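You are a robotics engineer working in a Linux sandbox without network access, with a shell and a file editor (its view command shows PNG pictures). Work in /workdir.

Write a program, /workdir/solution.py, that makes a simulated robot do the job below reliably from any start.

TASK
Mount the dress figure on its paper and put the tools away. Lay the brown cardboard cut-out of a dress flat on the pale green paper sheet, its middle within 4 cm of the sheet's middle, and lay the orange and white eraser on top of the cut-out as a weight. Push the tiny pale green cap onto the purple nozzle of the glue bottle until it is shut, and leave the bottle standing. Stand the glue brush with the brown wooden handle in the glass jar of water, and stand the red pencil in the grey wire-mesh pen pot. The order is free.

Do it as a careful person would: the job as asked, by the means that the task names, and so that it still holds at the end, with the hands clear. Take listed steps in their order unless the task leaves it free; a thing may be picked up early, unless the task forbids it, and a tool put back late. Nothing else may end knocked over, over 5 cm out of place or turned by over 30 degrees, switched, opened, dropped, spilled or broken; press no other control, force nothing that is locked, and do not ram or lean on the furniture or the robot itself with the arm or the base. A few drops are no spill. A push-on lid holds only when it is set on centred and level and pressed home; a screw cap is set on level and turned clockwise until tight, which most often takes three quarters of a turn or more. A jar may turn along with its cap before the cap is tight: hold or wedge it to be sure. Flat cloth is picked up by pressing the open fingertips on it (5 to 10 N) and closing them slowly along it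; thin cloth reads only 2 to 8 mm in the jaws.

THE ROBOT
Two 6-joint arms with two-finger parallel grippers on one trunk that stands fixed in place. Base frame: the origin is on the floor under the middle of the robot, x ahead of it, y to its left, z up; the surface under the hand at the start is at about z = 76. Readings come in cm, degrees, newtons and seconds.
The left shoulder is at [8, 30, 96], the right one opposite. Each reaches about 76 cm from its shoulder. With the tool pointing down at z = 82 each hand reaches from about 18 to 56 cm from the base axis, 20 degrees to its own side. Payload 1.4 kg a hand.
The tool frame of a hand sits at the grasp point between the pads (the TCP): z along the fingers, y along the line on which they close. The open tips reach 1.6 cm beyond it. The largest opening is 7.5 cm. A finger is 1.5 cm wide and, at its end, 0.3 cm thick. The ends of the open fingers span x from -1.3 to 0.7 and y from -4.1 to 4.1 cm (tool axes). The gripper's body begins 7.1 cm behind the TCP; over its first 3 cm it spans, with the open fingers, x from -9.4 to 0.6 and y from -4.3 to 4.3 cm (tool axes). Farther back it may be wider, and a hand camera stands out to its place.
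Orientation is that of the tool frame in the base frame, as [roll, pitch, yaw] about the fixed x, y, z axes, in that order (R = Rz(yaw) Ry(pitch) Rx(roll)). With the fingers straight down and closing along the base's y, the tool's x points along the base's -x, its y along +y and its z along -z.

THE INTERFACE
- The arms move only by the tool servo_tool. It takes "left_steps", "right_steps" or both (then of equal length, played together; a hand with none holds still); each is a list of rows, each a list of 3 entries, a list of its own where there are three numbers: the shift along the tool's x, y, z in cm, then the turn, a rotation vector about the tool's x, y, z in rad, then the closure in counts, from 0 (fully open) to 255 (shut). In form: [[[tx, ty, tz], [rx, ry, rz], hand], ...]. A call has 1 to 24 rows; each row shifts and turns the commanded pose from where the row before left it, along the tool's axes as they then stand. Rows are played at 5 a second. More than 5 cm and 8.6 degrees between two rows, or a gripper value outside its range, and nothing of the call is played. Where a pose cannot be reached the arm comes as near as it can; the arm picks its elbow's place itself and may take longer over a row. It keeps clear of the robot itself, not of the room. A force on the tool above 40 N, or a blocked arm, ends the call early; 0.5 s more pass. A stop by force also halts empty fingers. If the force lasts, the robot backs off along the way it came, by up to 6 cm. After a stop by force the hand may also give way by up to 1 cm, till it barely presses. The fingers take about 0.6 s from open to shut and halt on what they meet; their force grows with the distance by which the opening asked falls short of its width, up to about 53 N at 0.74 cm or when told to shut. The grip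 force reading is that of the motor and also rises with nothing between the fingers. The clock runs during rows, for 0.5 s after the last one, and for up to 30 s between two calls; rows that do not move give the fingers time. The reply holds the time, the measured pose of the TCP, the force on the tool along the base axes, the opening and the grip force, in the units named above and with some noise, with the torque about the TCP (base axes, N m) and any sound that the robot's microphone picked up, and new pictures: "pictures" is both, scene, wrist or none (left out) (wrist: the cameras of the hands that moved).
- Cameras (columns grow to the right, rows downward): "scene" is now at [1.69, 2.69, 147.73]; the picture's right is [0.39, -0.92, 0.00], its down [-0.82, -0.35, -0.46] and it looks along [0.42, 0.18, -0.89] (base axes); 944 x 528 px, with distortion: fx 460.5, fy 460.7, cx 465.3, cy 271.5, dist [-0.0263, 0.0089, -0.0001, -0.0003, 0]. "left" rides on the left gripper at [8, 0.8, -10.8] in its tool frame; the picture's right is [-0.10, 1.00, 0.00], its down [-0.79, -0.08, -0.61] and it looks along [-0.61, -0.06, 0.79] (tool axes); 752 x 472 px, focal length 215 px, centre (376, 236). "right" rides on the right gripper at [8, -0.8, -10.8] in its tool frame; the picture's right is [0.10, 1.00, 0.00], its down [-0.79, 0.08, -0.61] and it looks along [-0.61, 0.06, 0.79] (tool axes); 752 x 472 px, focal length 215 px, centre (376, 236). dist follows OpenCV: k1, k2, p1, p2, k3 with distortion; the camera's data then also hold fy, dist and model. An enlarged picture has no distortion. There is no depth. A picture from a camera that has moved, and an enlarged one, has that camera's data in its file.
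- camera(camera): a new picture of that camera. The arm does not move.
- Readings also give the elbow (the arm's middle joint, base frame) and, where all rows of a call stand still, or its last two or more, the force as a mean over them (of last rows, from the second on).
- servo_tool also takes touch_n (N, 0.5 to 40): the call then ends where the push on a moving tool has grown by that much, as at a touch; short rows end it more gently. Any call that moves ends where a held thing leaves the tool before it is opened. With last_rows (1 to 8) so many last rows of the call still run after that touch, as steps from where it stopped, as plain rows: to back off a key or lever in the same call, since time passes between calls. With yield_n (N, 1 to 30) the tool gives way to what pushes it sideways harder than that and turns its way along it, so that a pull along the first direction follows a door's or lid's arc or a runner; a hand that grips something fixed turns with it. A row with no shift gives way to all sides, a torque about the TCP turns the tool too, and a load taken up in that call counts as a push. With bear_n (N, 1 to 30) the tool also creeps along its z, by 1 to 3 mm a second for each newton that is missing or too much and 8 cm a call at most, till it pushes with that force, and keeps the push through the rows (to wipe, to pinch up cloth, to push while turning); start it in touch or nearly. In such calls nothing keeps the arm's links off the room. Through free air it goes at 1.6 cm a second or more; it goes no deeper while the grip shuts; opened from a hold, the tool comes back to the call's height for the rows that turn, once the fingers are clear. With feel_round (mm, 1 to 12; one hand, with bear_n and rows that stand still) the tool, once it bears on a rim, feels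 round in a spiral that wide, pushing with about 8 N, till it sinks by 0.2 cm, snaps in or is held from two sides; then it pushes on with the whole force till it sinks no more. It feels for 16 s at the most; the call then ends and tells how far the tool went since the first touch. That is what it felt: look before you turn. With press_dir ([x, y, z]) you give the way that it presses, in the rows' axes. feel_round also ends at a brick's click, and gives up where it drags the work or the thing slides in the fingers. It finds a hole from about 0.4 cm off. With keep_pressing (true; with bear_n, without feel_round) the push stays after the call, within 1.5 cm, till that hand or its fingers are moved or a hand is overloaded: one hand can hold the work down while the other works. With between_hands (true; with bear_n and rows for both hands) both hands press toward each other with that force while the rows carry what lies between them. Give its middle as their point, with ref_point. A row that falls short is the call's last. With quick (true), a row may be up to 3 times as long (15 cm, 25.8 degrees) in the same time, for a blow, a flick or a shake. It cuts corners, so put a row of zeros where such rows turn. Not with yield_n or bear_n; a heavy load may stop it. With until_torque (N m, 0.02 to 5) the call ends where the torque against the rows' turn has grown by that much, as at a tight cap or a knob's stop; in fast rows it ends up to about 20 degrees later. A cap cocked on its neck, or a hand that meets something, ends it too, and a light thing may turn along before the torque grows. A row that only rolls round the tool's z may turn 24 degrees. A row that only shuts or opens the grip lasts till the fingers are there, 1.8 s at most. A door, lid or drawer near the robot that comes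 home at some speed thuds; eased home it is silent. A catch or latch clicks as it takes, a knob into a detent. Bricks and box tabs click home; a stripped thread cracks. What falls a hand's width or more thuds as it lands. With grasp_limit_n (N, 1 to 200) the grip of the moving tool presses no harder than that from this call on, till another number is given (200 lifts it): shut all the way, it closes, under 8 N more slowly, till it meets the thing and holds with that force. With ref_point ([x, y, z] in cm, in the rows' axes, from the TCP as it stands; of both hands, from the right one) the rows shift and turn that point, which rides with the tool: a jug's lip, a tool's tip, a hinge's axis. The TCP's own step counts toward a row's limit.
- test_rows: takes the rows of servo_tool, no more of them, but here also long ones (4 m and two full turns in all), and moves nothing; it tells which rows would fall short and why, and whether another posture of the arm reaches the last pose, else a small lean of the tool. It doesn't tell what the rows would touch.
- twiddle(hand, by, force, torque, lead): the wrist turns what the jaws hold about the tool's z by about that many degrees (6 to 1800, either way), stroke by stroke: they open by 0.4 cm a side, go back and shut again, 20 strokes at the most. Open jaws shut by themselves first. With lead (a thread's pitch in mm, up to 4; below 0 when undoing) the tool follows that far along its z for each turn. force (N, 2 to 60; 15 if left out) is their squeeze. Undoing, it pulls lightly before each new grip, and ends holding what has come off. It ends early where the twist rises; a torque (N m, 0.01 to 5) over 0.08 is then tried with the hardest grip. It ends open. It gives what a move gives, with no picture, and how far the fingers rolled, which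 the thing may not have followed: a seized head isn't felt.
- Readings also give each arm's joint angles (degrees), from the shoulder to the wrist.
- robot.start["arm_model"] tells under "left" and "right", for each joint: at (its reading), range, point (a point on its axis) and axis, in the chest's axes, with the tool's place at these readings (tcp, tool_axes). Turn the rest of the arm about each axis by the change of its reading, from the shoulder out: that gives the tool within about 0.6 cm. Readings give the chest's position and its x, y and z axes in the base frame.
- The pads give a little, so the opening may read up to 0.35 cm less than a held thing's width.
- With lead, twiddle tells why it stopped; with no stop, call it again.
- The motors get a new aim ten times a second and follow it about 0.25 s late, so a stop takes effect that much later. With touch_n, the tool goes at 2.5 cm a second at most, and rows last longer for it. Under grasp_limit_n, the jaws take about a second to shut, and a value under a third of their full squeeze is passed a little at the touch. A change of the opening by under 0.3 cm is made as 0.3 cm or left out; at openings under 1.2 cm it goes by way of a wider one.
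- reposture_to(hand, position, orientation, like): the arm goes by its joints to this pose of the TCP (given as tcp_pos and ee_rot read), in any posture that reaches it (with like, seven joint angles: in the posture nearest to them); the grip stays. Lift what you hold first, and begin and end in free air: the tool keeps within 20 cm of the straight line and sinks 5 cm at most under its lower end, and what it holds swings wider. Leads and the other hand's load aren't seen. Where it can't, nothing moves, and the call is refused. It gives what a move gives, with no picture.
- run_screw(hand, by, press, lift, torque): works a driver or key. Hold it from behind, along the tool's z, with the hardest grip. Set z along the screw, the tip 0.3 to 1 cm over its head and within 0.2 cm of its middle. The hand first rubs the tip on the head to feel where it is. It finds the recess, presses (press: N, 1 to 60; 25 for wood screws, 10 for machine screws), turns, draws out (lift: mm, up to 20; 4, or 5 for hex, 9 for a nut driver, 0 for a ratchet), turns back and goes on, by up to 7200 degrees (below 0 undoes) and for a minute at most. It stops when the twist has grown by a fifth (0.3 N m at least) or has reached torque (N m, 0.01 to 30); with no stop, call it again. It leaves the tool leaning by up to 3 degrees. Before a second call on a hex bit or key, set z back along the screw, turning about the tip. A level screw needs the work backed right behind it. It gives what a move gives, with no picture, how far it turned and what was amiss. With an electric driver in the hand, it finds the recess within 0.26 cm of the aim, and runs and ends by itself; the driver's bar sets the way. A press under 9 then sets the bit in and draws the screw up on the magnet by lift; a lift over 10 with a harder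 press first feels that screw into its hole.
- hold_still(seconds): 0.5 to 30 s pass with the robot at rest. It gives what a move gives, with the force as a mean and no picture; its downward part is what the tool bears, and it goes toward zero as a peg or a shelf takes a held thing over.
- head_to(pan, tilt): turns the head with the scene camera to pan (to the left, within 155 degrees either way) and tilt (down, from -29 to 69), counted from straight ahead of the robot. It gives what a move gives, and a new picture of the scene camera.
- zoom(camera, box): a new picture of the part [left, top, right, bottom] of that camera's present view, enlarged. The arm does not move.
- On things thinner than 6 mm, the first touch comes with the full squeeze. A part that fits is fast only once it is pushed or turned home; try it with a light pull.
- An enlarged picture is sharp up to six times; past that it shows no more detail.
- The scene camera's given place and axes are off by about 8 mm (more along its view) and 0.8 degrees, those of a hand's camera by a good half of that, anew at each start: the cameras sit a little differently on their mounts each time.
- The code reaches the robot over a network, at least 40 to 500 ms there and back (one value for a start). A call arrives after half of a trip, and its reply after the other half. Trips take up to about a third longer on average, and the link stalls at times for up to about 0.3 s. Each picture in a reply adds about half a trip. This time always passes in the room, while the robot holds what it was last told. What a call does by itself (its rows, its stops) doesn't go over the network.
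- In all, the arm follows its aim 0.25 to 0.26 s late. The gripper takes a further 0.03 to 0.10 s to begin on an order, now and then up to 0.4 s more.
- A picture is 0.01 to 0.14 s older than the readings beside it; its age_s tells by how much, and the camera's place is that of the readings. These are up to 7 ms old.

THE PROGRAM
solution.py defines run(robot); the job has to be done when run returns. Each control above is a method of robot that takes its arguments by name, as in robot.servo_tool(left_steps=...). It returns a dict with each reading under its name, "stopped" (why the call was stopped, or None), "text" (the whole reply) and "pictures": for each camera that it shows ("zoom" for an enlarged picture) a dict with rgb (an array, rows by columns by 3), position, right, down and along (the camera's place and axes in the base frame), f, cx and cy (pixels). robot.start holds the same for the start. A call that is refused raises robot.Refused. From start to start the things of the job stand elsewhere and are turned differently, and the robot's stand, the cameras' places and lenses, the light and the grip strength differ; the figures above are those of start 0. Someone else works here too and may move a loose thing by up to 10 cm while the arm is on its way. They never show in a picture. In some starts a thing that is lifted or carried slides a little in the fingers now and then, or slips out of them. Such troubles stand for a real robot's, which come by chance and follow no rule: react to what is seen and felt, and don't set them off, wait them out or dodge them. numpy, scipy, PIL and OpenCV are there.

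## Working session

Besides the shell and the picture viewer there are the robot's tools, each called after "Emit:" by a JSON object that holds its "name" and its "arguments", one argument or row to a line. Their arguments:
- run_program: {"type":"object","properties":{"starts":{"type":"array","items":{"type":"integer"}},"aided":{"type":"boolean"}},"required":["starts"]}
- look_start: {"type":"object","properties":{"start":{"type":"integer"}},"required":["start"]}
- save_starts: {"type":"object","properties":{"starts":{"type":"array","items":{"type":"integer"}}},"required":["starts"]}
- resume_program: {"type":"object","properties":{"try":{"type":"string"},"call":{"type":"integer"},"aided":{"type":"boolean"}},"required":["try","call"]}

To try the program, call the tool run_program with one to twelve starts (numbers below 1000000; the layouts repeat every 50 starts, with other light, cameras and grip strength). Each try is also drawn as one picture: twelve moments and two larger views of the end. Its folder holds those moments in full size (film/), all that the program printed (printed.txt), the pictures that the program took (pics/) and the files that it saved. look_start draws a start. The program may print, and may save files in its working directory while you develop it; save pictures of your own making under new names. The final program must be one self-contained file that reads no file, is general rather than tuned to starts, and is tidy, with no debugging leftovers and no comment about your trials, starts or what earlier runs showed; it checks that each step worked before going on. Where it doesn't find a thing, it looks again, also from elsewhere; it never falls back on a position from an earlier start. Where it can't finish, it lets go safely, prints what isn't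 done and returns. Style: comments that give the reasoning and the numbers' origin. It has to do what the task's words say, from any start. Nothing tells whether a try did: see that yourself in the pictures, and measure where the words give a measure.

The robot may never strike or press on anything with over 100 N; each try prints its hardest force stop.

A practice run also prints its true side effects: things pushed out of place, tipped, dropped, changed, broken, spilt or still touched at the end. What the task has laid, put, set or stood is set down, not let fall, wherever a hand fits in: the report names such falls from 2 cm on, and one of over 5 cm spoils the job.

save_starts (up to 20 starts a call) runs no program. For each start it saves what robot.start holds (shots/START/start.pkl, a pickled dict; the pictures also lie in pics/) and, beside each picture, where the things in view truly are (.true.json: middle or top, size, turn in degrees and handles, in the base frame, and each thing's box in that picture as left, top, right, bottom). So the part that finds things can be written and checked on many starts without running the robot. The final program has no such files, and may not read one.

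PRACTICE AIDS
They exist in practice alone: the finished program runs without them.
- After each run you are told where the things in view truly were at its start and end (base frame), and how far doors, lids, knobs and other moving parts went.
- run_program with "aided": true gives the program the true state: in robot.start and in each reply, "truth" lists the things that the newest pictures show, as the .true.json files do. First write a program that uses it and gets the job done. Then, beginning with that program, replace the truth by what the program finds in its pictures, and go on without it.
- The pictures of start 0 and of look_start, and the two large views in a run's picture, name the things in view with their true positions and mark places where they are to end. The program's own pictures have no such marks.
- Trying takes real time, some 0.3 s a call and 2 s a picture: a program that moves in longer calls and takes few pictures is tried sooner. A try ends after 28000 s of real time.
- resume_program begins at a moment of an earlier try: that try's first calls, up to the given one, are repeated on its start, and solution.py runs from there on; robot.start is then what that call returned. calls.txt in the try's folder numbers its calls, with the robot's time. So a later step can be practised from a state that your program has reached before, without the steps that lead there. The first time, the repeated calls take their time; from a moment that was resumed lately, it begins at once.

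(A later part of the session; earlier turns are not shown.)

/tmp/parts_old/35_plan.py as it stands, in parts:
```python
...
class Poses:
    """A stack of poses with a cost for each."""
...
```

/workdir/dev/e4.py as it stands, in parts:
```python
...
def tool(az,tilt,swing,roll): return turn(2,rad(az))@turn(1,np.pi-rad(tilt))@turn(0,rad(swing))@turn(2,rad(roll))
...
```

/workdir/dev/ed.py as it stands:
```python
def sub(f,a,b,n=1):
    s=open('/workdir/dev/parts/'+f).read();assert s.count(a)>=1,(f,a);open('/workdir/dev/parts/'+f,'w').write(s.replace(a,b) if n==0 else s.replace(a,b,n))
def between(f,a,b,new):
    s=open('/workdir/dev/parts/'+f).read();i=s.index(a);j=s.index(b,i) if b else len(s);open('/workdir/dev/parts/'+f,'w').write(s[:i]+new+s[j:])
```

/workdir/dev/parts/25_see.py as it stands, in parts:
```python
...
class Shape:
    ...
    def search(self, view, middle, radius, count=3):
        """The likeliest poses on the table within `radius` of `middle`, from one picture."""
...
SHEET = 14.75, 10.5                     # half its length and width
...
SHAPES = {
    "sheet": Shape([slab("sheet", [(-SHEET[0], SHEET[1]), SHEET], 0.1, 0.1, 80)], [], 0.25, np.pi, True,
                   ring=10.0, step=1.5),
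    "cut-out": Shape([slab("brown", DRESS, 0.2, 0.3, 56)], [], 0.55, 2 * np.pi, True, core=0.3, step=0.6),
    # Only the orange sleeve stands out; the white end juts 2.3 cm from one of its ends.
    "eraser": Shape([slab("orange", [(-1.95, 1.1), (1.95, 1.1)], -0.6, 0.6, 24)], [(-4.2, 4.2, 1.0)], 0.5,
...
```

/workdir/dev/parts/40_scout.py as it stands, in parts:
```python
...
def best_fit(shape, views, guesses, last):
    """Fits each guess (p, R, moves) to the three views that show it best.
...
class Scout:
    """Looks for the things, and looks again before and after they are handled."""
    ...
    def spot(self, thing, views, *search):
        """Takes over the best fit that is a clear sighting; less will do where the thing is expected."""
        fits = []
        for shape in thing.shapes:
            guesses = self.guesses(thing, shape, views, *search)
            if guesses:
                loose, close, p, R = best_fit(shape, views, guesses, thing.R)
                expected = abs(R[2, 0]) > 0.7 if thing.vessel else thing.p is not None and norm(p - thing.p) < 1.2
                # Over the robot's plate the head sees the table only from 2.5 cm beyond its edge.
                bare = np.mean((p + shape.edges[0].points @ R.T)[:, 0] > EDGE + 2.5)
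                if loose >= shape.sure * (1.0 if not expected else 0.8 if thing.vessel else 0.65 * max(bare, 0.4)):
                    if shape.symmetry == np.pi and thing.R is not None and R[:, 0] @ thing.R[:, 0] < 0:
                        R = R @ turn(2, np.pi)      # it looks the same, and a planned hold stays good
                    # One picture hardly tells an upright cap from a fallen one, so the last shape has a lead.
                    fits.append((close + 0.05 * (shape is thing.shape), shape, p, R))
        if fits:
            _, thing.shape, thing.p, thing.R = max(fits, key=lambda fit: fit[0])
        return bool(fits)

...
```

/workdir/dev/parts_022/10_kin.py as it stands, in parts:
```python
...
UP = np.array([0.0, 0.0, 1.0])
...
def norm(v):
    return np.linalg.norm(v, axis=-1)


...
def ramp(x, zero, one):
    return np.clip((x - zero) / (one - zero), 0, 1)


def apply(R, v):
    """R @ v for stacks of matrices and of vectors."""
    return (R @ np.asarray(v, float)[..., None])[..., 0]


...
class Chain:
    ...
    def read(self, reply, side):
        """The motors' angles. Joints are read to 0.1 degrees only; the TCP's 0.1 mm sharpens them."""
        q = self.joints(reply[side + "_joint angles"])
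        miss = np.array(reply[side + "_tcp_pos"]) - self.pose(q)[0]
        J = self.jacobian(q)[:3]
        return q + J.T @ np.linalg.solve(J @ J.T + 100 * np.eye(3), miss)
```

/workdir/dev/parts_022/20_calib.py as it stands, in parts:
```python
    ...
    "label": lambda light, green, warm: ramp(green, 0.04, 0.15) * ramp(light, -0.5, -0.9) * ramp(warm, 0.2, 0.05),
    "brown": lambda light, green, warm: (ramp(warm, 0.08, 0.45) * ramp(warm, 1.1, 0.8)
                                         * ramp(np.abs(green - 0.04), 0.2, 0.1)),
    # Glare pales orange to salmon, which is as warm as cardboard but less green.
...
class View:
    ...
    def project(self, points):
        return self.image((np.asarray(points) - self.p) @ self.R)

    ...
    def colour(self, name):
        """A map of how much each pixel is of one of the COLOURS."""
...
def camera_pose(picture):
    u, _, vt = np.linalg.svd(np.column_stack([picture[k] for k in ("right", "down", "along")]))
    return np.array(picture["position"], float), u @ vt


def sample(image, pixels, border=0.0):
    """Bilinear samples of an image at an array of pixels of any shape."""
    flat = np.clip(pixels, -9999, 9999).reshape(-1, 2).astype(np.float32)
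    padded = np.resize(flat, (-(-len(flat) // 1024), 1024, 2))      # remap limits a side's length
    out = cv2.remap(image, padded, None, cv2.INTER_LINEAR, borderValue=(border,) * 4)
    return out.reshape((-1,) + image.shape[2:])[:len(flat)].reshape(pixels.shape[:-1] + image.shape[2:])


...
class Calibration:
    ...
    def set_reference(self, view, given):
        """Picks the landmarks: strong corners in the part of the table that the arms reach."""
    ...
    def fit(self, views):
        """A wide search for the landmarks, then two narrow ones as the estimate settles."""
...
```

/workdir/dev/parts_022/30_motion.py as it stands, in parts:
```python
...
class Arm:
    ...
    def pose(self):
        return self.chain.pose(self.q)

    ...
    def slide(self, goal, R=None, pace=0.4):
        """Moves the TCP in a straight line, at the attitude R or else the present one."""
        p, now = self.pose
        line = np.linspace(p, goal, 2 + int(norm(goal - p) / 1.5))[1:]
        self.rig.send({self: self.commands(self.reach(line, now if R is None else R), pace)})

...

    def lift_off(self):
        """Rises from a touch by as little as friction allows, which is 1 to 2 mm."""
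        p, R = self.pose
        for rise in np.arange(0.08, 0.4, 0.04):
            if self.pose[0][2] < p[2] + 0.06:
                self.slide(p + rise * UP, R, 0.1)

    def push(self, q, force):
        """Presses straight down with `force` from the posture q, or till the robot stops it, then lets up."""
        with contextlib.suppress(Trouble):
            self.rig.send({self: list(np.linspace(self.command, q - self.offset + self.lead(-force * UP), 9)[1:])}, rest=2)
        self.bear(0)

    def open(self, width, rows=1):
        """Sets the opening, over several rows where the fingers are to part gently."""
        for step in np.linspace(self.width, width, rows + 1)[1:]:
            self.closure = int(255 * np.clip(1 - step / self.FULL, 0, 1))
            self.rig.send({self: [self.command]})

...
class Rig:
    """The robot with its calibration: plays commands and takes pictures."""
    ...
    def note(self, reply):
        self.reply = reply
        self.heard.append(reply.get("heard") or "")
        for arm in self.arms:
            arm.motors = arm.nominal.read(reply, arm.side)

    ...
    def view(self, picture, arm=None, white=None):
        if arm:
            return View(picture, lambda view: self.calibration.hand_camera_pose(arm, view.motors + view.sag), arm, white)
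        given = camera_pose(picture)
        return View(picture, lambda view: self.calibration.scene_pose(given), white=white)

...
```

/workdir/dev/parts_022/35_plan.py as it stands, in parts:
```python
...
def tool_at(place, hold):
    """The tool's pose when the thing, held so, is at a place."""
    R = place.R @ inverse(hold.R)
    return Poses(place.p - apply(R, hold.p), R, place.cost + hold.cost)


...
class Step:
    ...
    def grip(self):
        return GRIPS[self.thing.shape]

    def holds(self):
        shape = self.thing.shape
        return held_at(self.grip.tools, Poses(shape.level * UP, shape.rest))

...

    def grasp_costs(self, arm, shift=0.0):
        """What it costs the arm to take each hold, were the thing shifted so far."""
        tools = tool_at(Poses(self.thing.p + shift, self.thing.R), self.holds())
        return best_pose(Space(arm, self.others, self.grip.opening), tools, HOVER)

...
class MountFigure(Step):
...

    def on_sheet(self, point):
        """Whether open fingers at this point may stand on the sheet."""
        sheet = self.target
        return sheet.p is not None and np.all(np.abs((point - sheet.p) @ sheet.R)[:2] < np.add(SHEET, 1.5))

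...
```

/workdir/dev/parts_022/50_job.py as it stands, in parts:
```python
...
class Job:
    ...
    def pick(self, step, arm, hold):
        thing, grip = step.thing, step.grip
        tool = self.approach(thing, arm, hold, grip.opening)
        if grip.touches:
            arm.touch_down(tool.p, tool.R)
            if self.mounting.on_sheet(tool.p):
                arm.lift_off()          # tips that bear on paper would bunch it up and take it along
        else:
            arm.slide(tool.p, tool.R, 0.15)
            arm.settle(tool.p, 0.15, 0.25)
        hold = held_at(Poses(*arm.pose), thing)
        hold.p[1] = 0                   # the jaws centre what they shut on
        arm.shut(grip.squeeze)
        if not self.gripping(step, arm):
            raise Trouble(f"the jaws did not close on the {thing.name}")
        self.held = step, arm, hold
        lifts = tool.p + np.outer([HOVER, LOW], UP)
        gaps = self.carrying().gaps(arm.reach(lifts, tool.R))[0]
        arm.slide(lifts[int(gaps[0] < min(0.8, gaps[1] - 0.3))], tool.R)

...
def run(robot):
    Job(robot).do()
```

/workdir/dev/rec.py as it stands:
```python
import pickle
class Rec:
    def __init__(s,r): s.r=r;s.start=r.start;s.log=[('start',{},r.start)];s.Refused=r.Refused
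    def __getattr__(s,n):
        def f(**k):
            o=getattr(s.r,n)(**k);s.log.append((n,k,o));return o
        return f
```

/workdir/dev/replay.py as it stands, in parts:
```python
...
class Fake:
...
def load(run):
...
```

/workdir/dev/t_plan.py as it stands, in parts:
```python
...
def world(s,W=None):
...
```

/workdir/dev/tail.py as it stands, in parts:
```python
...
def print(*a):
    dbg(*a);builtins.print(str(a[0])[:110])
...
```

```bash
cd /workdir; cat > /tmp/e.py <<'E'
exec(open('/workdir/dev/ed.py').read())
between('30_motion.py','    def lift_off(self):','    def push','''    def lift_off(self):
        """Rises from a touch to 0.5 to 2 mm above it. Friction swallows such small moves, so the aim creeps on."""
        (p, R), aim = self.pose, 0.08
        for _ in range(8):
            rise = self.pose[0][2] - p[2]
            if not 0.05 < rise < 0.2:
                self.slide(p + aim * UP, R, 0.1)
                aim += 0.04 * np.sign(0.12 - rise)

''')
between('35_plan.py','    def on_sheet(self, point):','    def met','')
sub('35_plan.py','''    def grasp_costs(self, arm, shift=0.0):
        """What it costs the arm to take each hold, were the thing shifted so far."""
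        tools = tool_at(Poses(self.thing.p + shift, self.thing.R), self.holds())
''','''    def on_sheet(self, tools):
        """For poses of the tool, whether an open fingertip would be over the sheet."""
        sheet = next(thing for thing in self.others if thing.name == "sheet")
        tips = [tools.p + apply(tools.R, [0, side * self.grip.opening / 2, 1.6]) for side in (-1, 1)]
        return sheet.p is not None and np.any(np.all(np.abs((tips - sheet.p) @ sheet.R[:, :2]) < np.add(SHEET, 1), -1), 0)

    def grasp_costs(self, arm, shift=0.0):
        """What it costs the arm to take each hold, were the thing shifted so far."""
        tools = tool_at(Poses(self.thing.p + shift, self.thing.R), self.holds())
        tools.cost += 2 * self.on_sheet(tools)
''')
sub('50_job.py','self.mounting.on_sheet(tool.p)','step.on_sheet(tool)')
sub('40_scout.py','''                if loose >= shape.sure * (1.0 if not expected else 0.8 if thing.vessel else 0.65 * max(bare, 0.4)):
''','''                share = max(bare, 0.75) if not expected else 0.8 if thing.vessel else 0.65 * max(bare, 0.4)
                if loose >= share * shape.sure:
''')
E
python3 /tmp/e.py
cat > dev/t_false.py <<'E'
# true and best false scores of each shape in the first survey of aided runs
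exec(open('/workdir/dev/t_plan.py').read().split("if __name__")[0])
import multiprocessing as mp
cv2.setNumThreads(1)
def survey(run):
    log=pickle.load(open(run+'/log.pkl','rb'));rig=Rig(Fake(log[0][2]));hand=[]
    for n,k,r in log[1:]:
        if 'left_tcp_pos' in r: rig.note(r)
        for c,pic in r.get('pictures',{}).items():
            arm={a.side:a for a in rig.arms}.get(c);v=rig.view(pic,arm)
            if arm: hand.append(v)
            else:
                rig.calibration.set_reference(v,camera_pose(pic));rig.calibration.fit(hand);return rig,[v]+hand
def one(run):
    rig,views=survey(run);W=world(int(run.split('start')[1])%50);o=[]
    for n in sys.argv[2].split(','):
        shape=SHAPES[n];t=W[n.split()[-1]];g=[(p,R,shape.slides) for v in views for p,R in shape.search(v,*Scout.AREA)]
        near=[x for x in g if norm((x[0]-t.p)[:2])<3];far=[x for x in g if norm((x[0]-t.p)[:2])>max(3,shape.reach)]
        a=best_fit(shape,views,near,None) if near else (0,0);b=best_fit(shape,views,far,None) if far else (0,0,np.zeros(3))
        o.append(f'{n} {a[0]:.2f}/{a[1]:.2f} x {b[0]:.2f}/{b[1]:.2f} {b[2][:2].round().astype(int)}')
    return run[14:]+' '+' | '.join(o)
if __name__=='__main__':
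    runs=sorted(r for p in sys.argv[1].split(',') for r in glob.glob(f'/workdir/runs/{p}*'))
    with mp.Pool(2) as P:
        for l in P.imap(one,runs): print(l,flush=True)
E
export OMP_NUM_THREADS=1; time python3 dev/t_false.py 018,019,022,023,024 brush,cut-out
```

```text
018_start208 brush 0.75/0.72 x 0.62/0.40 [ 80 -28] | cut-out 0.93/0.86 x 0.36/0.27 [ 83 -29]
018_start269 brush 0.91/0.86 x 0.65/0.45 [ 85 -35] | cut-out 0.92/0.85 x 0.45/0.33 [ 85 -37]
018_start283 brush 0.98/0.92 x 0.56/0.36 [ 82 -34] | cut-out 0.96/0.91 x 0.32/0.22 [ 82 -34]
018_start292 brush 0.92/0.80 x 0.62/0.41 [ 79 -29] | cut-out 0.91/0.84 x 0.41/0.33 [ 82 -27]
019_start0 brush 0.94/0.87 x 0.58/0.31 [ 78 -29] | cut-out 0.95/0.91 x 0.38/0.29 [ 82 -27]
019_start250 brush 0.91/0.85 x 0.60/0.44 [ 79 -30] | cut-out 0.93/0.91 x 0.30/0.21 [ 81 -38]
019_start280 brush 0.94/0.86 x 0.59/0.41 [ 79 -35] | cut-out 0.94/0.89 x 0.38/0.30 [ 81 -38]
019_start296 brush 0.85/0.75 x 0.61/0.41 [ 77 -34] | cut-out 0.96/0.93 x 0.36/0.28 [ 77 -32]
022_start27 brush 0.96/0.88 x 0.51/0.38 [93  7] | cut-out 0.92/0.85 x 0.33/0.23 [99  8]
022_start29 brush 0.93/0.81 x 0.32/0.24 [ 76 -16] | cut-out 0.74/0.67 x 0.33/0.24 [94 11]
023_start301 brush 0.89/0.84 x 0.63/0.39 [ 79 -34] | cut-out 0.95/0.91 x 0.24/0.19 [ 76 -36]
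023_start304 brush 0.88/0.77 x 0.65/0.43 [ 69 -31] | cut-out 0.92/0.88 x 0.35/0.26 [ 71 -27]
023_start306 brush 0.96/0.91 x 0.60/0.39 [ 77 -34] | cut-out 0.95/0.89 x 0.35/0.26 [ 77 -32]
023_start307 brush 0.96/0.90 x 0.64/0.40 [ 78 -33] | cut-out 0.91/0.85 x 0.37/0.28 [ 75 -37]
023_start310 brush 0.97/0.89 x 0.59/0.40 [ 72 -40] | cut-out 0.95/0.91 x 0.29/0.21 [23 52]
023_start311 brush 0.91/0.86 x 0.56/0.30 [ 78 -39] | cut-out 0.97/0.95 x 0.36/0.28 [ 77 -37]
023_start312 brush 0.90/0.78 x 0.60/0.44 [ 82 -37] | cut-out 0.90/0.86 x 0.29/0.24 [63 36]
023_start315 brush 0.90/0.84 x 0.62/0.42 [ 74 -35] | cut-out 0.97/0.92 x 0.33/0.25 [31 53]
024_start302 brush 0.97/0.92 x 0.55/0.33 [ 73 -30] | cut-out 0.96/0.95 x 0.27/0.19 [43 35]
024_start303 brush 0.75/0.68 x 0.65/0.44 [ 71 -41] | cut-out 0.95/0.91 x 0.32/0.25 [ 71 -44]
024_start305 brush 0.94/0.90 x 0.61/0.46 [ 74 -34] | cut-out 0.95/0.88 x 0.28/0.19 [27 52]
024_start309 brush 0.85/0.80 x 0.59/0.39 [ 72 -35] | cut-out 0.95/0.92 x 0.28/0.21 [27 51]
024_start313 brush 0.94/0.88 x 0.59/0.40 [ 73 -34] | cut-out 0.95/0.90 x 0.36/0.27 [ 76 -36]
real	2m13.877s
user	4m17.400s
sys	0m2.141s
```

```bash
cd /workdir; cat > /tmp/e.py <<'E'
exec(open('/workdir/dev/ed.py').read())
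sub('20_calib.py','''    "brown": lambda light, green, warm: (ramp(warm, 0.08, 0.45) * ramp(warm, 1.1, 0.8)
''','''    # The blurred rim of a yellow thing is brown too, so nothing much warmer may be near.
    "brown": lambda light, green, warm: (ramp(warm, 0.08, 0.45) * ramp(cv2.dilate(warm, np.ones((5, 5))), 1.1, 0.8)
''')
E
python3 /tmp/e.py; export OMP_NUM_THREADS=1; time python3 dev/t_false.py 018,022,023,024 brush,cut-out
```

```text
018_start208 brush 0.75/0.72 x 0.53/0.36 [ 83 -31] | cut-out 0.93/0.86 x 0.34/0.24 [ 83 -29]
018_start269 brush 0.91/0.86 x 0.61/0.43 [ 85 -35] | cut-out 0.92/0.85 x 0.45/0.33 [ 85 -37]
018_start283 brush 0.98/0.92 x 0.54/0.39 [ 82 -33] | cut-out 0.96/0.91 x 0.31/0.22 [ 82 -34]
018_start292 brush 0.92/0.80 x 0.58/0.39 [ 79 -29] | cut-out 0.91/0.84 x 0.37/0.29 [ 82 -27]
022_start27 brush 0.96/0.88 x 0.51/0.38 [93  7] | cut-out 0.92/0.85 x 0.33/0.23 [99  8]
022_start29 brush 0.93/0.81 x 0.32/0.24 [ 76 -16] | cut-out 0.74/0.67 x 0.33/0.24 [94 11]
023_start301 brush 0.89/0.84 x 0.58/0.39 [ 75 -33] | cut-out 0.95/0.91 x 0.23/0.18 [ 76 -35]
023_start304 brush 0.88/0.77 x 0.59/0.44 [ 69 -30] | cut-out 0.92/0.88 x 0.33/0.23 [ 71 -27]
023_start306 brush 0.96/0.91 x 0.56/0.38 [ 77 -34] | cut-out 0.95/0.89 x 0.33/0.25 [ 77 -31]
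023_start307 brush 0.96/0.90 x 0.57/0.38 [ 77 -35] | cut-out 0.91/0.85 x 0.27/0.20 [ 77 -41]
023_start310 brush 0.97/0.89 x 0.58/0.40 [ 72 -37] | cut-out 0.95/0.91 x 0.29/0.21 [23 52]
023_start311 brush 0.91/0.86 x 0.58/0.44 [ 75 -38] | cut-out 0.97/0.95 x 0.31/0.22 [ 77 -36]
023_start312 brush 0.90/0.78 x 0.58/0.42 [ 82 -37] | cut-out 0.90/0.86 x 0.29/0.24 [63 36]
023_start315 brush 0.90/0.84 x 0.58/0.37 [ 74 -36] | cut-out 0.97/0.92 x 0.34/0.25 [30 53]
024_start302 brush 0.97/0.92 x 0.52/0.34 [ 72 -30] | cut-out 0.96/0.95 x 0.27/0.19 [43 35]
024_start303 brush 0.75/0.68 x 0.63/0.46 [ 71 -38] | cut-out 0.95/0.91 x 0.29/0.19 [22 47]
024_start305 brush 0.94/0.90 x 0.55/0.41 [ 74 -34] | cut-out 0.95/0.88 x 0.28/0.19 [27 52]
024_start309 brush 0.85/0.80 x 0.55/0.38 [ 72 -37] | cut-out 0.95/0.92 x 0.28/0.21 [27 51]
024_start313 brush 0.94/0.88 x 0.54/0.33 [ 74 -35] | cut-out 0.95/0.90 x 0.33/0.25 [ 76 -36]
real	1m55.345s
user	3m40.223s
sys	0m2.197s
```

```bash
cd /workdir; cat > /tmp/a.py <<'E'
import sys;sys.argv=['x','','']
exec(open('/workdir/dev/t_false.py').read().split("def one")[0])
rig,views=survey('/workdir/runs/024_start303')
for v in views[:5]:
    px=v.project(np.array([[71.5+d,-40,76.1] for d in np.arange(-2.4,2.5,.4)]))
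    if v.holds(px).all(): print(sample(v.levels-v.white,px).T, sample(v.colour('brown'),px),sep='\n')
E
python3 /tmp/a.py
```

```text
[[-0.34 -0.38 -0.4  -0.42 -0.42 -0.42 -0.43 -0.35 -0.15 -0.01  0.01  0.01  0.  ]
 [ 0.22  0.29  0.32  0.33  0.33  0.31  0.26  0.16  0.06  0.02  0.   -0.   -0.  ]
 [ 0.67  0.85  0.93  0.96  0.95  0.89  0.78  0.52  0.23  0.08  0.03  0.01  0.02]]
[0.19 0.   0.   0.   0.   0.   0.   0.55 0.36 0.02 0.   0.   0.  ]
[[-0.41 -0.38 -0.36 -0.39 -0.39 -0.36 -0.36 -0.3  -0.09  0.    0.01  0.01  0.01]
 [ 0.24  0.28  0.28  0.29  0.29  0.27  0.21  0.13  0.04  0.01  0.    0.   -0.  ]
 [ 0.74  0.83  0.85  0.88  0.87  0.8   0.69  0.46  0.19  0.07  0.04  0.03  0.03]]
[0.09 0.   0.   0.   0.   0.   0.17 0.54 0.28 0.03 0.   0.   0.  ]
[[-0.38 -0.38 -0.38 -0.39 -0.38 -0.36 -0.33 -0.26 -0.09  0.02  0.04  0.04  0.03]
 [ 0.24  0.3   0.32  0.33  0.31  0.28  0.22  0.14  0.06  0.03  0.01  0.01  0.01]
 [ 0.73  0.86  0.93  0.95  0.92  0.83  0.67  0.45  0.22  0.1   0.05  0.03  0.03]]
[0.09 0.   0.   0.   0.   0.01 0.1  0.31 0.2  0.05 0.01 0.   0.  ]
[[-0.31 -0.3  -0.31 -0.31 -0.35 -0.32 -0.32 -0.33 -0.06  0.07  0.08  0.08  0.07]
 [ 0.24  0.29  0.3   0.29  0.31  0.3   0.26  0.17  0.05  0.01 -0.    0.    0.  ]
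 [ 0.75  0.88  0.89  0.87  0.9   0.88  0.81  0.57  0.18  0.05  0.03  0.03  0.03]]
[0.1  0.   0.   0.   0.   0.   0.   0.48 0.28 0.   0.   0.   0.  ]
[[-0.37 -0.36 -0.34 -0.35 -0.39 -0.32 -0.34 -0.32  0.06  0.08  0.08  0.08  0.09]
 [ 0.31  0.34  0.34  0.33  0.35  0.32  0.3   0.17  0.03  0.    0.    0.    0.  ]
 [ 0.92  0.99  0.97  0.96  0.99  0.92  0.87  0.54  0.07  0.03  0.02  0.02  0.02]]
[0.   0.   0.   0.   0.   0.   0.   0.26 0.   0.   0.   0.   0.  ]
```

```bash
cd /workdir; cat > /tmp/e.py <<'E'
exec(open('/workdir/dev/ed.py').read())
between('20_calib.py','''    # The blurred rim of a yellow''','''    # Glare pales''','''    # The blurred rim of a yellow thing is brown too, so nothing both warm and green may be near.
    "brown": lambda light, green, warm: (
        ramp(warm, 0.08, 0.45) * ramp(warm, 1.1, 0.8) * ramp(np.abs(green - 0.04), 0.2, 0.1)
        * ramp(cv2.dilate(np.minimum(green, warm / 3), np.ones((7, 7))), 0.2, 0.14)),
''')
E
python3 /tmp/e.py; export OMP_NUM_THREADS=1; time python3 dev/t_false.py 018,022,023,024 brush,cut-out
```

```text
018_start208 brush 0.75/0.72 x 0.47/0.32 [ 61 -14] | cut-out 0.93/0.86 x 0.28/0.21 [34 62]
018_start269 brush 0.91/0.86 x 0.45/0.32 [ 56 -18] | cut-out 0.92/0.85 x 0.30/0.21 [41 51]
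018_start283 brush 0.98/0.92 x 0.39/0.26 [ 59 -17] | cut-out 0.96/0.91 x 0.30/0.23 [66 56]
018_start292 brush 0.92/0.80 x 0.47/0.32 [ 59 -19] | cut-out 0.91/0.84 x 0.29/0.20 [33 57]
022_start27 brush 0.96/0.88 x 0.51/0.38 [93  7] | cut-out 0.92/0.85 x 0.33/0.23 [99  8]
022_start29 brush 0.93/0.81 x 0.32/0.24 [ 76 -16] | cut-out 0.74/0.67 x 0.33/0.24 [94 11]
023_start301 brush 0.87/0.84 x 0.43/0.32 [ 46 -15] | cut-out 0.95/0.91 x 0.27/0.20 [61 58]
023_start304 brush 0.88/0.77 x 0.42/0.28 [ 43 -12] | cut-out 0.92/0.88 x 0.29/0.22 [25 57]
023_start306 brush 0.96/0.91 x 0.43/0.32 [ 53 -18] | cut-out 0.95/0.89 x 0.28/0.21 [60 57]
023_start307 brush 0.96/0.90 x 0.41/0.30 [ 46 -13] | cut-out 0.91/0.85 x 0.28/0.21 [26 57]
023_start310 brush 0.97/0.89 x 0.43/0.33 [ 40 -21] | cut-out 0.95/0.91 x 0.29/0.20 [23 52]
023_start311 brush 0.91/0.86 x 0.43/0.31 [ 45 -29] | cut-out 0.97/0.95 x 0.29/0.22 [60 52]
023_start312 brush 0.90/0.78 x 0.44/0.32 [ 53 -27] | cut-out 0.90/0.86 x 0.27/0.19 [36 48]
023_start315 brush 0.90/0.84 x 0.39/0.27 [ 51 -24] | cut-out 0.97/0.92 x 0.33/0.25 [31 53]
024_start302 brush 0.97/0.92 x 0.41/0.30 [ 40 -11] | cut-out 0.96/0.95 x 0.27/0.19 [43 35]
024_start303 brush 0.75/0.68 x 0.41/0.32 [ 48 -22] | cut-out 0.95/0.91 x 0.29/0.19 [22 47]
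024_start305 brush 0.94/0.90 x 0.39/0.26 [ 55 -14] | cut-out 0.95/0.88 x 0.28/0.19 [27 52]
024_start309 brush 0.84/0.80 x 0.39/0.29 [ 42 -12] | cut-out 0.95/0.92 x 0.28/0.21 [27 51]
024_start313 brush 0.94/0.88 x 0.45/0.32 [ 52 -24] | cut-out 0.95/0.90 x 0.25/0.18 [44 39]
real	1m48.656s
user	3m27.185s
sys	0m1.696s
```

```bash
cd /workdir; wc -l dev/parts/*.py dev/*.py; cat dev/tail.py; cat dev/build.sh
```

```text
   168 dev/parts/10_kin.py
   299 dev/parts/20_calib.py
   185 dev/parts/25_see.py
   154 dev/parts/28_body.py
   216 dev/parts/30_motion.py
   358 dev/parts/35_plan.py
   235 dev/parts/40_scout.py
   195 dev/parts/50_job.py
     8 dev/calls.py
    39 dev/col.py
    13 dev/e1.py
    24 dev/e2.py
    32 dev/e3.py
    34 dev/e4.py
    14 dev/e5.py
    21 dev/e6.py
    26 dev/e7.py
     4 dev/ed.py
     8 dev/errs.py
    17 dev/events.py
    40 dev/fit0.py
    27 dev/full.py
    18 dev/grasps.py
    62 dev/ident.py
    14 dev/judge.py
    40 dev/kin0.py
    28 dev/lag.py
     4 dev/lagc.py
    14 dev/lay.py
    89 dev/loc0.py
    15 dev/mont.py
   224 dev/old_calib.py
     7 dev/rec.py
    18 dev/replay.py
    22 dev/shape.py
    16 dev/stat.py
     8 dev/t0.py
    13 dev/t1.py
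    25 dev/t_false.py
    22 dev/t_kin.py
    50 dev/t_plan.py
     9 dev/t_see.py
    48 dev/tail.py
    17 dev/topmap.py
    22 dev/track.py
  2902 total

import time,builtins,traceback
NAME={'sheet':'green paper sheet','cut-out':'cardboard dress cut-out','eraser':'eraser','pencil':'pencil','brush':'glue brush','cap':'glue bottle cap','bottle':'glue bottle','jar':'brush water jar','pot':'pen pot'}
_dbg=open('debug.txt','w');_rob=[]
def dbg(*a): builtins.print(len(_rob[0].log)-1,*a,file=_dbg,flush=True)
def print(*a):
    dbg(*a);builtins.print(str(a[0])[:110])
def _true(name):
    for n,k,x in _rob[0].log[::-1]:
        for t in x.get('truth',[]):
            if t['name']==NAME.get(name): return t['centre'],t.get('yaw'),t.get('tilt')
def _wrap(owner,name,after):
    f=getattr(owner,name) if owner else globals()[name]
    def g(*a,**k):
        r=f(*a,**k)
        try: after(r,*a)
        except Exception as e: dbg('dbgerr',name,e)
        return r
    setattr(owner,name,g) if owner else globals().__setitem__(name,g)
_last=[0]
_wrap(None,'best_fit',lambda r,*a:_last.append(f'{r[0]:.2f}/{r[1]:.2f} {r[2]}'))
def _spot(r,s,t,v,*a):
    dbg('   spot',t.name+'*'*(t.shape is not t.shapes[0]),'hand' if len(v)==1 and v[0].arm else len(v),r,*_last[1:],_true(t.name));del _last[1:]
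_wrap(Scout,'spot',_spot)
_wrap(Scout,'remains',lambda r,s,t,arm:dbg('   remains',t.name,round(float(r),2)))
_wrap(Scout,'slid',lambda r,s,t,arm,h:r and dbg('  SLID',t.name,r.p-h.p,np.degrees(rotvec(r.R@h.R.T)),_true(t.name)))
for _c in (CapBottle,StandIn): _wrap(_c,'set_down',lambda r,s,arm,tool:r or dbg('  NOT DOWN',s.thing.name,arm.pose[0]-tool.p))
_wrap(Scout,'measure',lambda r,s,t,arm:dbg('  measure',t.name,r))
_wrap(Step,'plan',lambda r,s,a:dbg(' plan',type(s).__name__,s.thing.name,round(float(r[0]),1),r[1] and r[1].side))
_wrap(None,'plan_rake',lambda r,s,*a:dbg(' drag',s.thing.name,round(float(r[0]),1),r[1] and r[1].side,r[1] and np.diff(tool_at(s.thing.pose,r[2]).p[[0,-1]],axis=0)))
_wrap(Arm,'lift_off',lambda r,s:dbg('  lift_off',s.pose[0]))
_wrap(Scout,'make_way',lambda r,s,sp,*a:dbg('  make_way',sp.arm.pose[0]))
def _held(tag):
    def f(r,job,step,*a):
        _,arm,hold=job.held;p,R=arm.pose
        dbg(tag,step.thing.name,arm.side[0],f'tilt{np.degrees(np.arccos(-R[2,2])):.0f} w{arm.width}','bel',p+R@hold.p,'true',_true(step.thing.name),'tgt',step.target and (step.target.p,_true(step.target.name)))
    return f
_wrap(Job,'pick',_held('lifted'));_wrap(Job,'bring',_held('over'))
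def run(robot):
    np.set_printoptions(suppress=True,precision=2,linewidth=200)
    robot=Rec(robot);_rob.append(robot)
    try: Job(robot).do()
    except Exception: builtins.print(traceback.format_exc()[-600:]);dbg(traceback.format_exc())
    finally: pickle.dump(robot.log,open('log.pkl','wb'))
_re=[]
def _repick(r,job,step):
    if step is job.mounting and not _re: _re.append(1);step.thing.laid=False;dbg('REPICK')
_wrap(Job,'put',_repick)
#!/bin/bash
cd /workdir; cat dev/parts/*.py dev/rec.py dev/tail.py > solution.py; python3 -c "import ast;ast.parse(open('solution.py').read())"
```

```bash
cd /workdir; cat dev/parts/50_job.py
```

```text
# ---------------------------------------------------------------- the job

class Job:
    """Does the steps one by one, looking after each, and tries again what is not done."""

    TRIES = 7                           # for each step, counting the moves that only prepare it
    EASY = 4.5                          # a plan that costs more is near a limit or an obstacle

    def __init__(self, robot):
        # The standing things are sought first, so that no part of theirs is taken for a small thing.
        self.things = things = [Thing(name) for name in ("bottle", "pot", "jar", "sheet", "cut-out", "eraser",
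                                                         "pencil", "brush")] + [Thing("cap", "fallen cap")]
        bottle, pot, jar, sheet, figure, eraser, pencil, brush, cap = things
        self.rig = Rig(robot)
        self.scout = Scout(self.rig, things)
        self.mounting = MountFigure(figure, sheet, things)
        self.weighing = WeighDown(eraser, self.mounting, things)
        # The sticks come last, as they make the vessels taller.
        self.steps = [self.mounting, self.weighing, CapBottle(cap, bottle, things),
                      StandIn(pencil, pot, things), StandIn(brush, jar, things)]
        self.held = None                # (step, arm, hold) while a thing is in a hand

    def approach(self, thing, arm, hold, opening):
        """Brings the hand to 2 cm above its hold on a thing; returns the tool's pose for that hold."""
        planned, shape = tool_at(thing.pose, hold), thing.shape
        arm.open(opening)
        arm.travel(Space(arm, self.things, opening), arm.chain.solve(planned.p + HOVER * UP, planned.R))
        if not self.scout.measure(thing, arm):
            thing.shown = np.inf
            raise Trouble(f"the {thing.name} is not to be seen from above")
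        tool = tool_at(thing.pose, hold)
        space = Space(arm, [other for other in self.things if other is not thing], opening)
        if (thing.shape is not shape or norm(rotvec(tool.R @ planned.R.T)) > rad(20)
                or not np.isfinite(best_pose(space, tool[None], HOVER))):
            raise Trouble(f"the {thing.name} lies otherwise than planned for")
        arm.slide(tool.p + 2.0 * UP, tool.R)
        arm.settle(tool.p + 2.0 * UP, 0.15, 0.7)
        thing.shown, thing.laid, thing.vessel = np.inf, False, None
        return tool

    def rake(self, thing, arm, holds):
        """Draws the fingertips through `holds`, bearing down with 2.5 N and pulling against 1.5 N of friction."""
        tool = self.approach(thing, arm, holds[0], 0.0)
        arm.touch_down(tool.p, tool.R)
        path = tool_at(thing.pose, holds[1:])
        stroke = (path.p[-1] - tool.p) * [1, 1, 0]
        commands = arm.commands(arm.reach(path.p + (arm.pose[0] - tool.p) * UP, path.R), 0.2)
        self.rig.send({arm: list(commands + arm.lead(1.5 * unit(stroke) - 2.5 * UP))})
        thing.p = thing.p + stroke - 1.2 * unit(stroke)
        arm.slide(arm.pose[0] + HOVER * UP, path.R[-1])

    def gripping(self, step, arm):
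        return arm.closure == 255 and step.grip.widths[0] < arm.width < step.grip.widths[1]

    def carrying(self):
        step, arm, hold = self.held
        return Space(arm, step.others, arm.width, load_spheres(step.thing.shape, hold))

    def pick(self, step, arm, hold):
        thing, grip = step.thing, step.grip
        tool = self.approach(thing, arm, hold, grip.opening)
        if grip.touches:
            arm.touch_down(tool.p, tool.R)
            if step.on_sheet(tool):
                arm.lift_off()          # tips that bear on paper would bunch it up and take it along
        else:
            arm.slide(tool.p, tool.R, 0.15)
            arm.settle(tool.p, 0.15, 0.25)
        hold = held_at(Poses(*arm.pose), thing)
        hold.p[1] = 0                   # the jaws centre what they shut on
        arm.shut(grip.squeeze)
        if not self.gripping(step, arm):
            raise Trouble(f"the jaws did not close on the {thing.name}")
        self.held = step, arm, hold
        lifts = tool.p + np.outer([HOVER, LOW], UP)
        gaps = self.carrying().gaps(arm.reach(lifts, tool.R))[0]
        arm.slide(lifts[int(gaps[0] < min(0.8, gaps[1] - 0.3))], tool.R)

    def bring(self, step):
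        """Carries the held thing to above its place, and returns the tool's pose for setting it down."""
        thing, target, trusted = step.thing, step.target, False
        for _ in range(6):
            _, arm, hold = self.held
            tool = step.release(arm, hold)
            if not np.isfinite(tool.cost):
                raise Trouble(f"this hold does not take the {thing.name} to its place")
            space, above = self.carrying(), arm.reach(tool.p + step.rise * UP, tool.R)
            changed = None
            if thing.shape.stick and space.obscurity(above, hold) > Scout.DIM:
                self.scout.make_way(space, above, lambda q: space.obscurity(q, hold))
                changed = self.scout.slid(thing, arm, hold)
            if not changed:
                arm.travel(space, above, 0.7)
                arm.settle(tool.p + step.rise * UP, 0.25, 0.6)
                changed = self.scout.slid(thing, arm, hold)
            if not self.gripping(step, arm):
                raise Trouble(f"the {thing.name} has slipped out")
            if changed:
                self.held = step, arm, changed
                continue
            if target is None:
                return tool
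            before = target.p
            if not self.scout.measure(target, arm) and not trusted:      # it has been moved, or the arm hides it
                if not self.scout.refind(target, space):
                    raise Trouble(f"the {target.name} is not where it was")
                trusted = norm(target.p - before) < 1.2
            elif norm(target.p - before) < 1.2:
                return Poses(tool.p + target.p - before, tool.R)
        raise Trouble(f"the {thing.name} or its place keeps shifting")

    def put(self, step):
        """Sets the held thing down; it is let go only if it has come down well, and its target is still there."""
        thing, target = step.thing, step.target
        for attempt in range(3):
            tool = self.bring(step)
            _, arm, hold = self.held
            with contextlib.suppress(Trouble):
                if step.set_down(arm, tool) and (attempt > 0 or target is None or thing.fast or not (
                        self.scout.remains(target, arm) < 0.45 or self.scout.slid(thing, arm, hold))):
                    break
            arm.slide(tool.p + step.rise * UP, tool.R, 0.2)     # straight back, out of the vessel or off the nozzle
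        else:
            raise Trouble(f"the {thing.name} does not go into its place")
        thing.p, thing.R = None if thing.fast else tool.p + tool.R @ hold.p, tool.R @ hold.R
        thing.laid, thing.vessel = True, target if isinstance(step, StandIn) else None
        self.held = None
        arm.open(step.grip.opening, 2)
        arm.slide(arm.pose[0] + step.way_out(tool), tool.R)

    def work(self, step):
        """Does a step, or where that is hard a move that makes it easier."""
        arms, room = self.rig.arms, self.scout.room()
        if step is self.mounting and self.weighing.thing.p is not None and self.weighing.met():
            step = SetAside(self.weighing, arms, room)          # the figure is to be laid anew, under its weight
        if step.thing.shape.flat and min(step.grasp_costs(arm).min() for arm in arms) > self.EASY:
            cost, *rake = plan_rake(step, arms, room)
            if cost < step.plan(arms)[0] + 2:
                return self.rake(step.thing, *rake)
        cost, arm, hold = step.plan(arms)
        if cost > self.EASY and step.target:
            relay = SetAside(step, arms, room)
            other, *grasp = relay.plan(arms)
            if other < min(cost - 2, 20):
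                step, (arm, hold) = relay, grasp
        if arm is None:
            raise Trouble(f"no arm can take the {step.thing.name} to its place")
        self.pick(step, arm, hold)
        self.put(step)

    def let_go(self):
        """After trouble: sets down what is still held, and lifts the open hands off the table."""
        if self.held:
            step, arm, _ = self.held
            self.rig.send({arm: [arm.command]}, rest=3)         # jaws that have lost their thing need time to shut
            if self.gripping(step, arm):
                try:
                    self.put(SetAside(step, self.rig.arms, self.scout.room()))
                except Trouble:
                    p, R = arm.pose
                    if self.gripping(step, arm):
                        arm.touch_down(p, R, p[2] - TABLE)
            if self.held:
                self.held, step.thing.p = None, None
        for arm in self.rig.arms:
            p, R = arm.pose
            if arm.closure == 255:
                arm.open(min(arm.width + 2.5, arm.FULL), 2)
            if p[2] < TABLE + HOVER:
                arm.slide(p + 3 * UP, R)

    def do(self):
        tries, troubled = dict.fromkeys(self.steps, 0), False
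        for _ in range(self.TRIES * len(self.steps)):
            try:
                if troubled:
                    troubled = False
                    self.let_go()
                self.scout.review()
                due = [step for step in self.steps if step.ready() and not step.done() and tries[step] < self.TRIES]
                if not due:
                    break
                tries[due[0]] += 1
                self.work(due[0])
            except Trouble as trouble:
                print(f"Looking again: {trouble}")
                troubled = True
        undone = [step.text for step in self.steps if not step.done()]
        print("Not done: " + "; ".join(undone) if undone else "Done: all five steps are checked.")


def run(robot):
    Job(robot).do()
```

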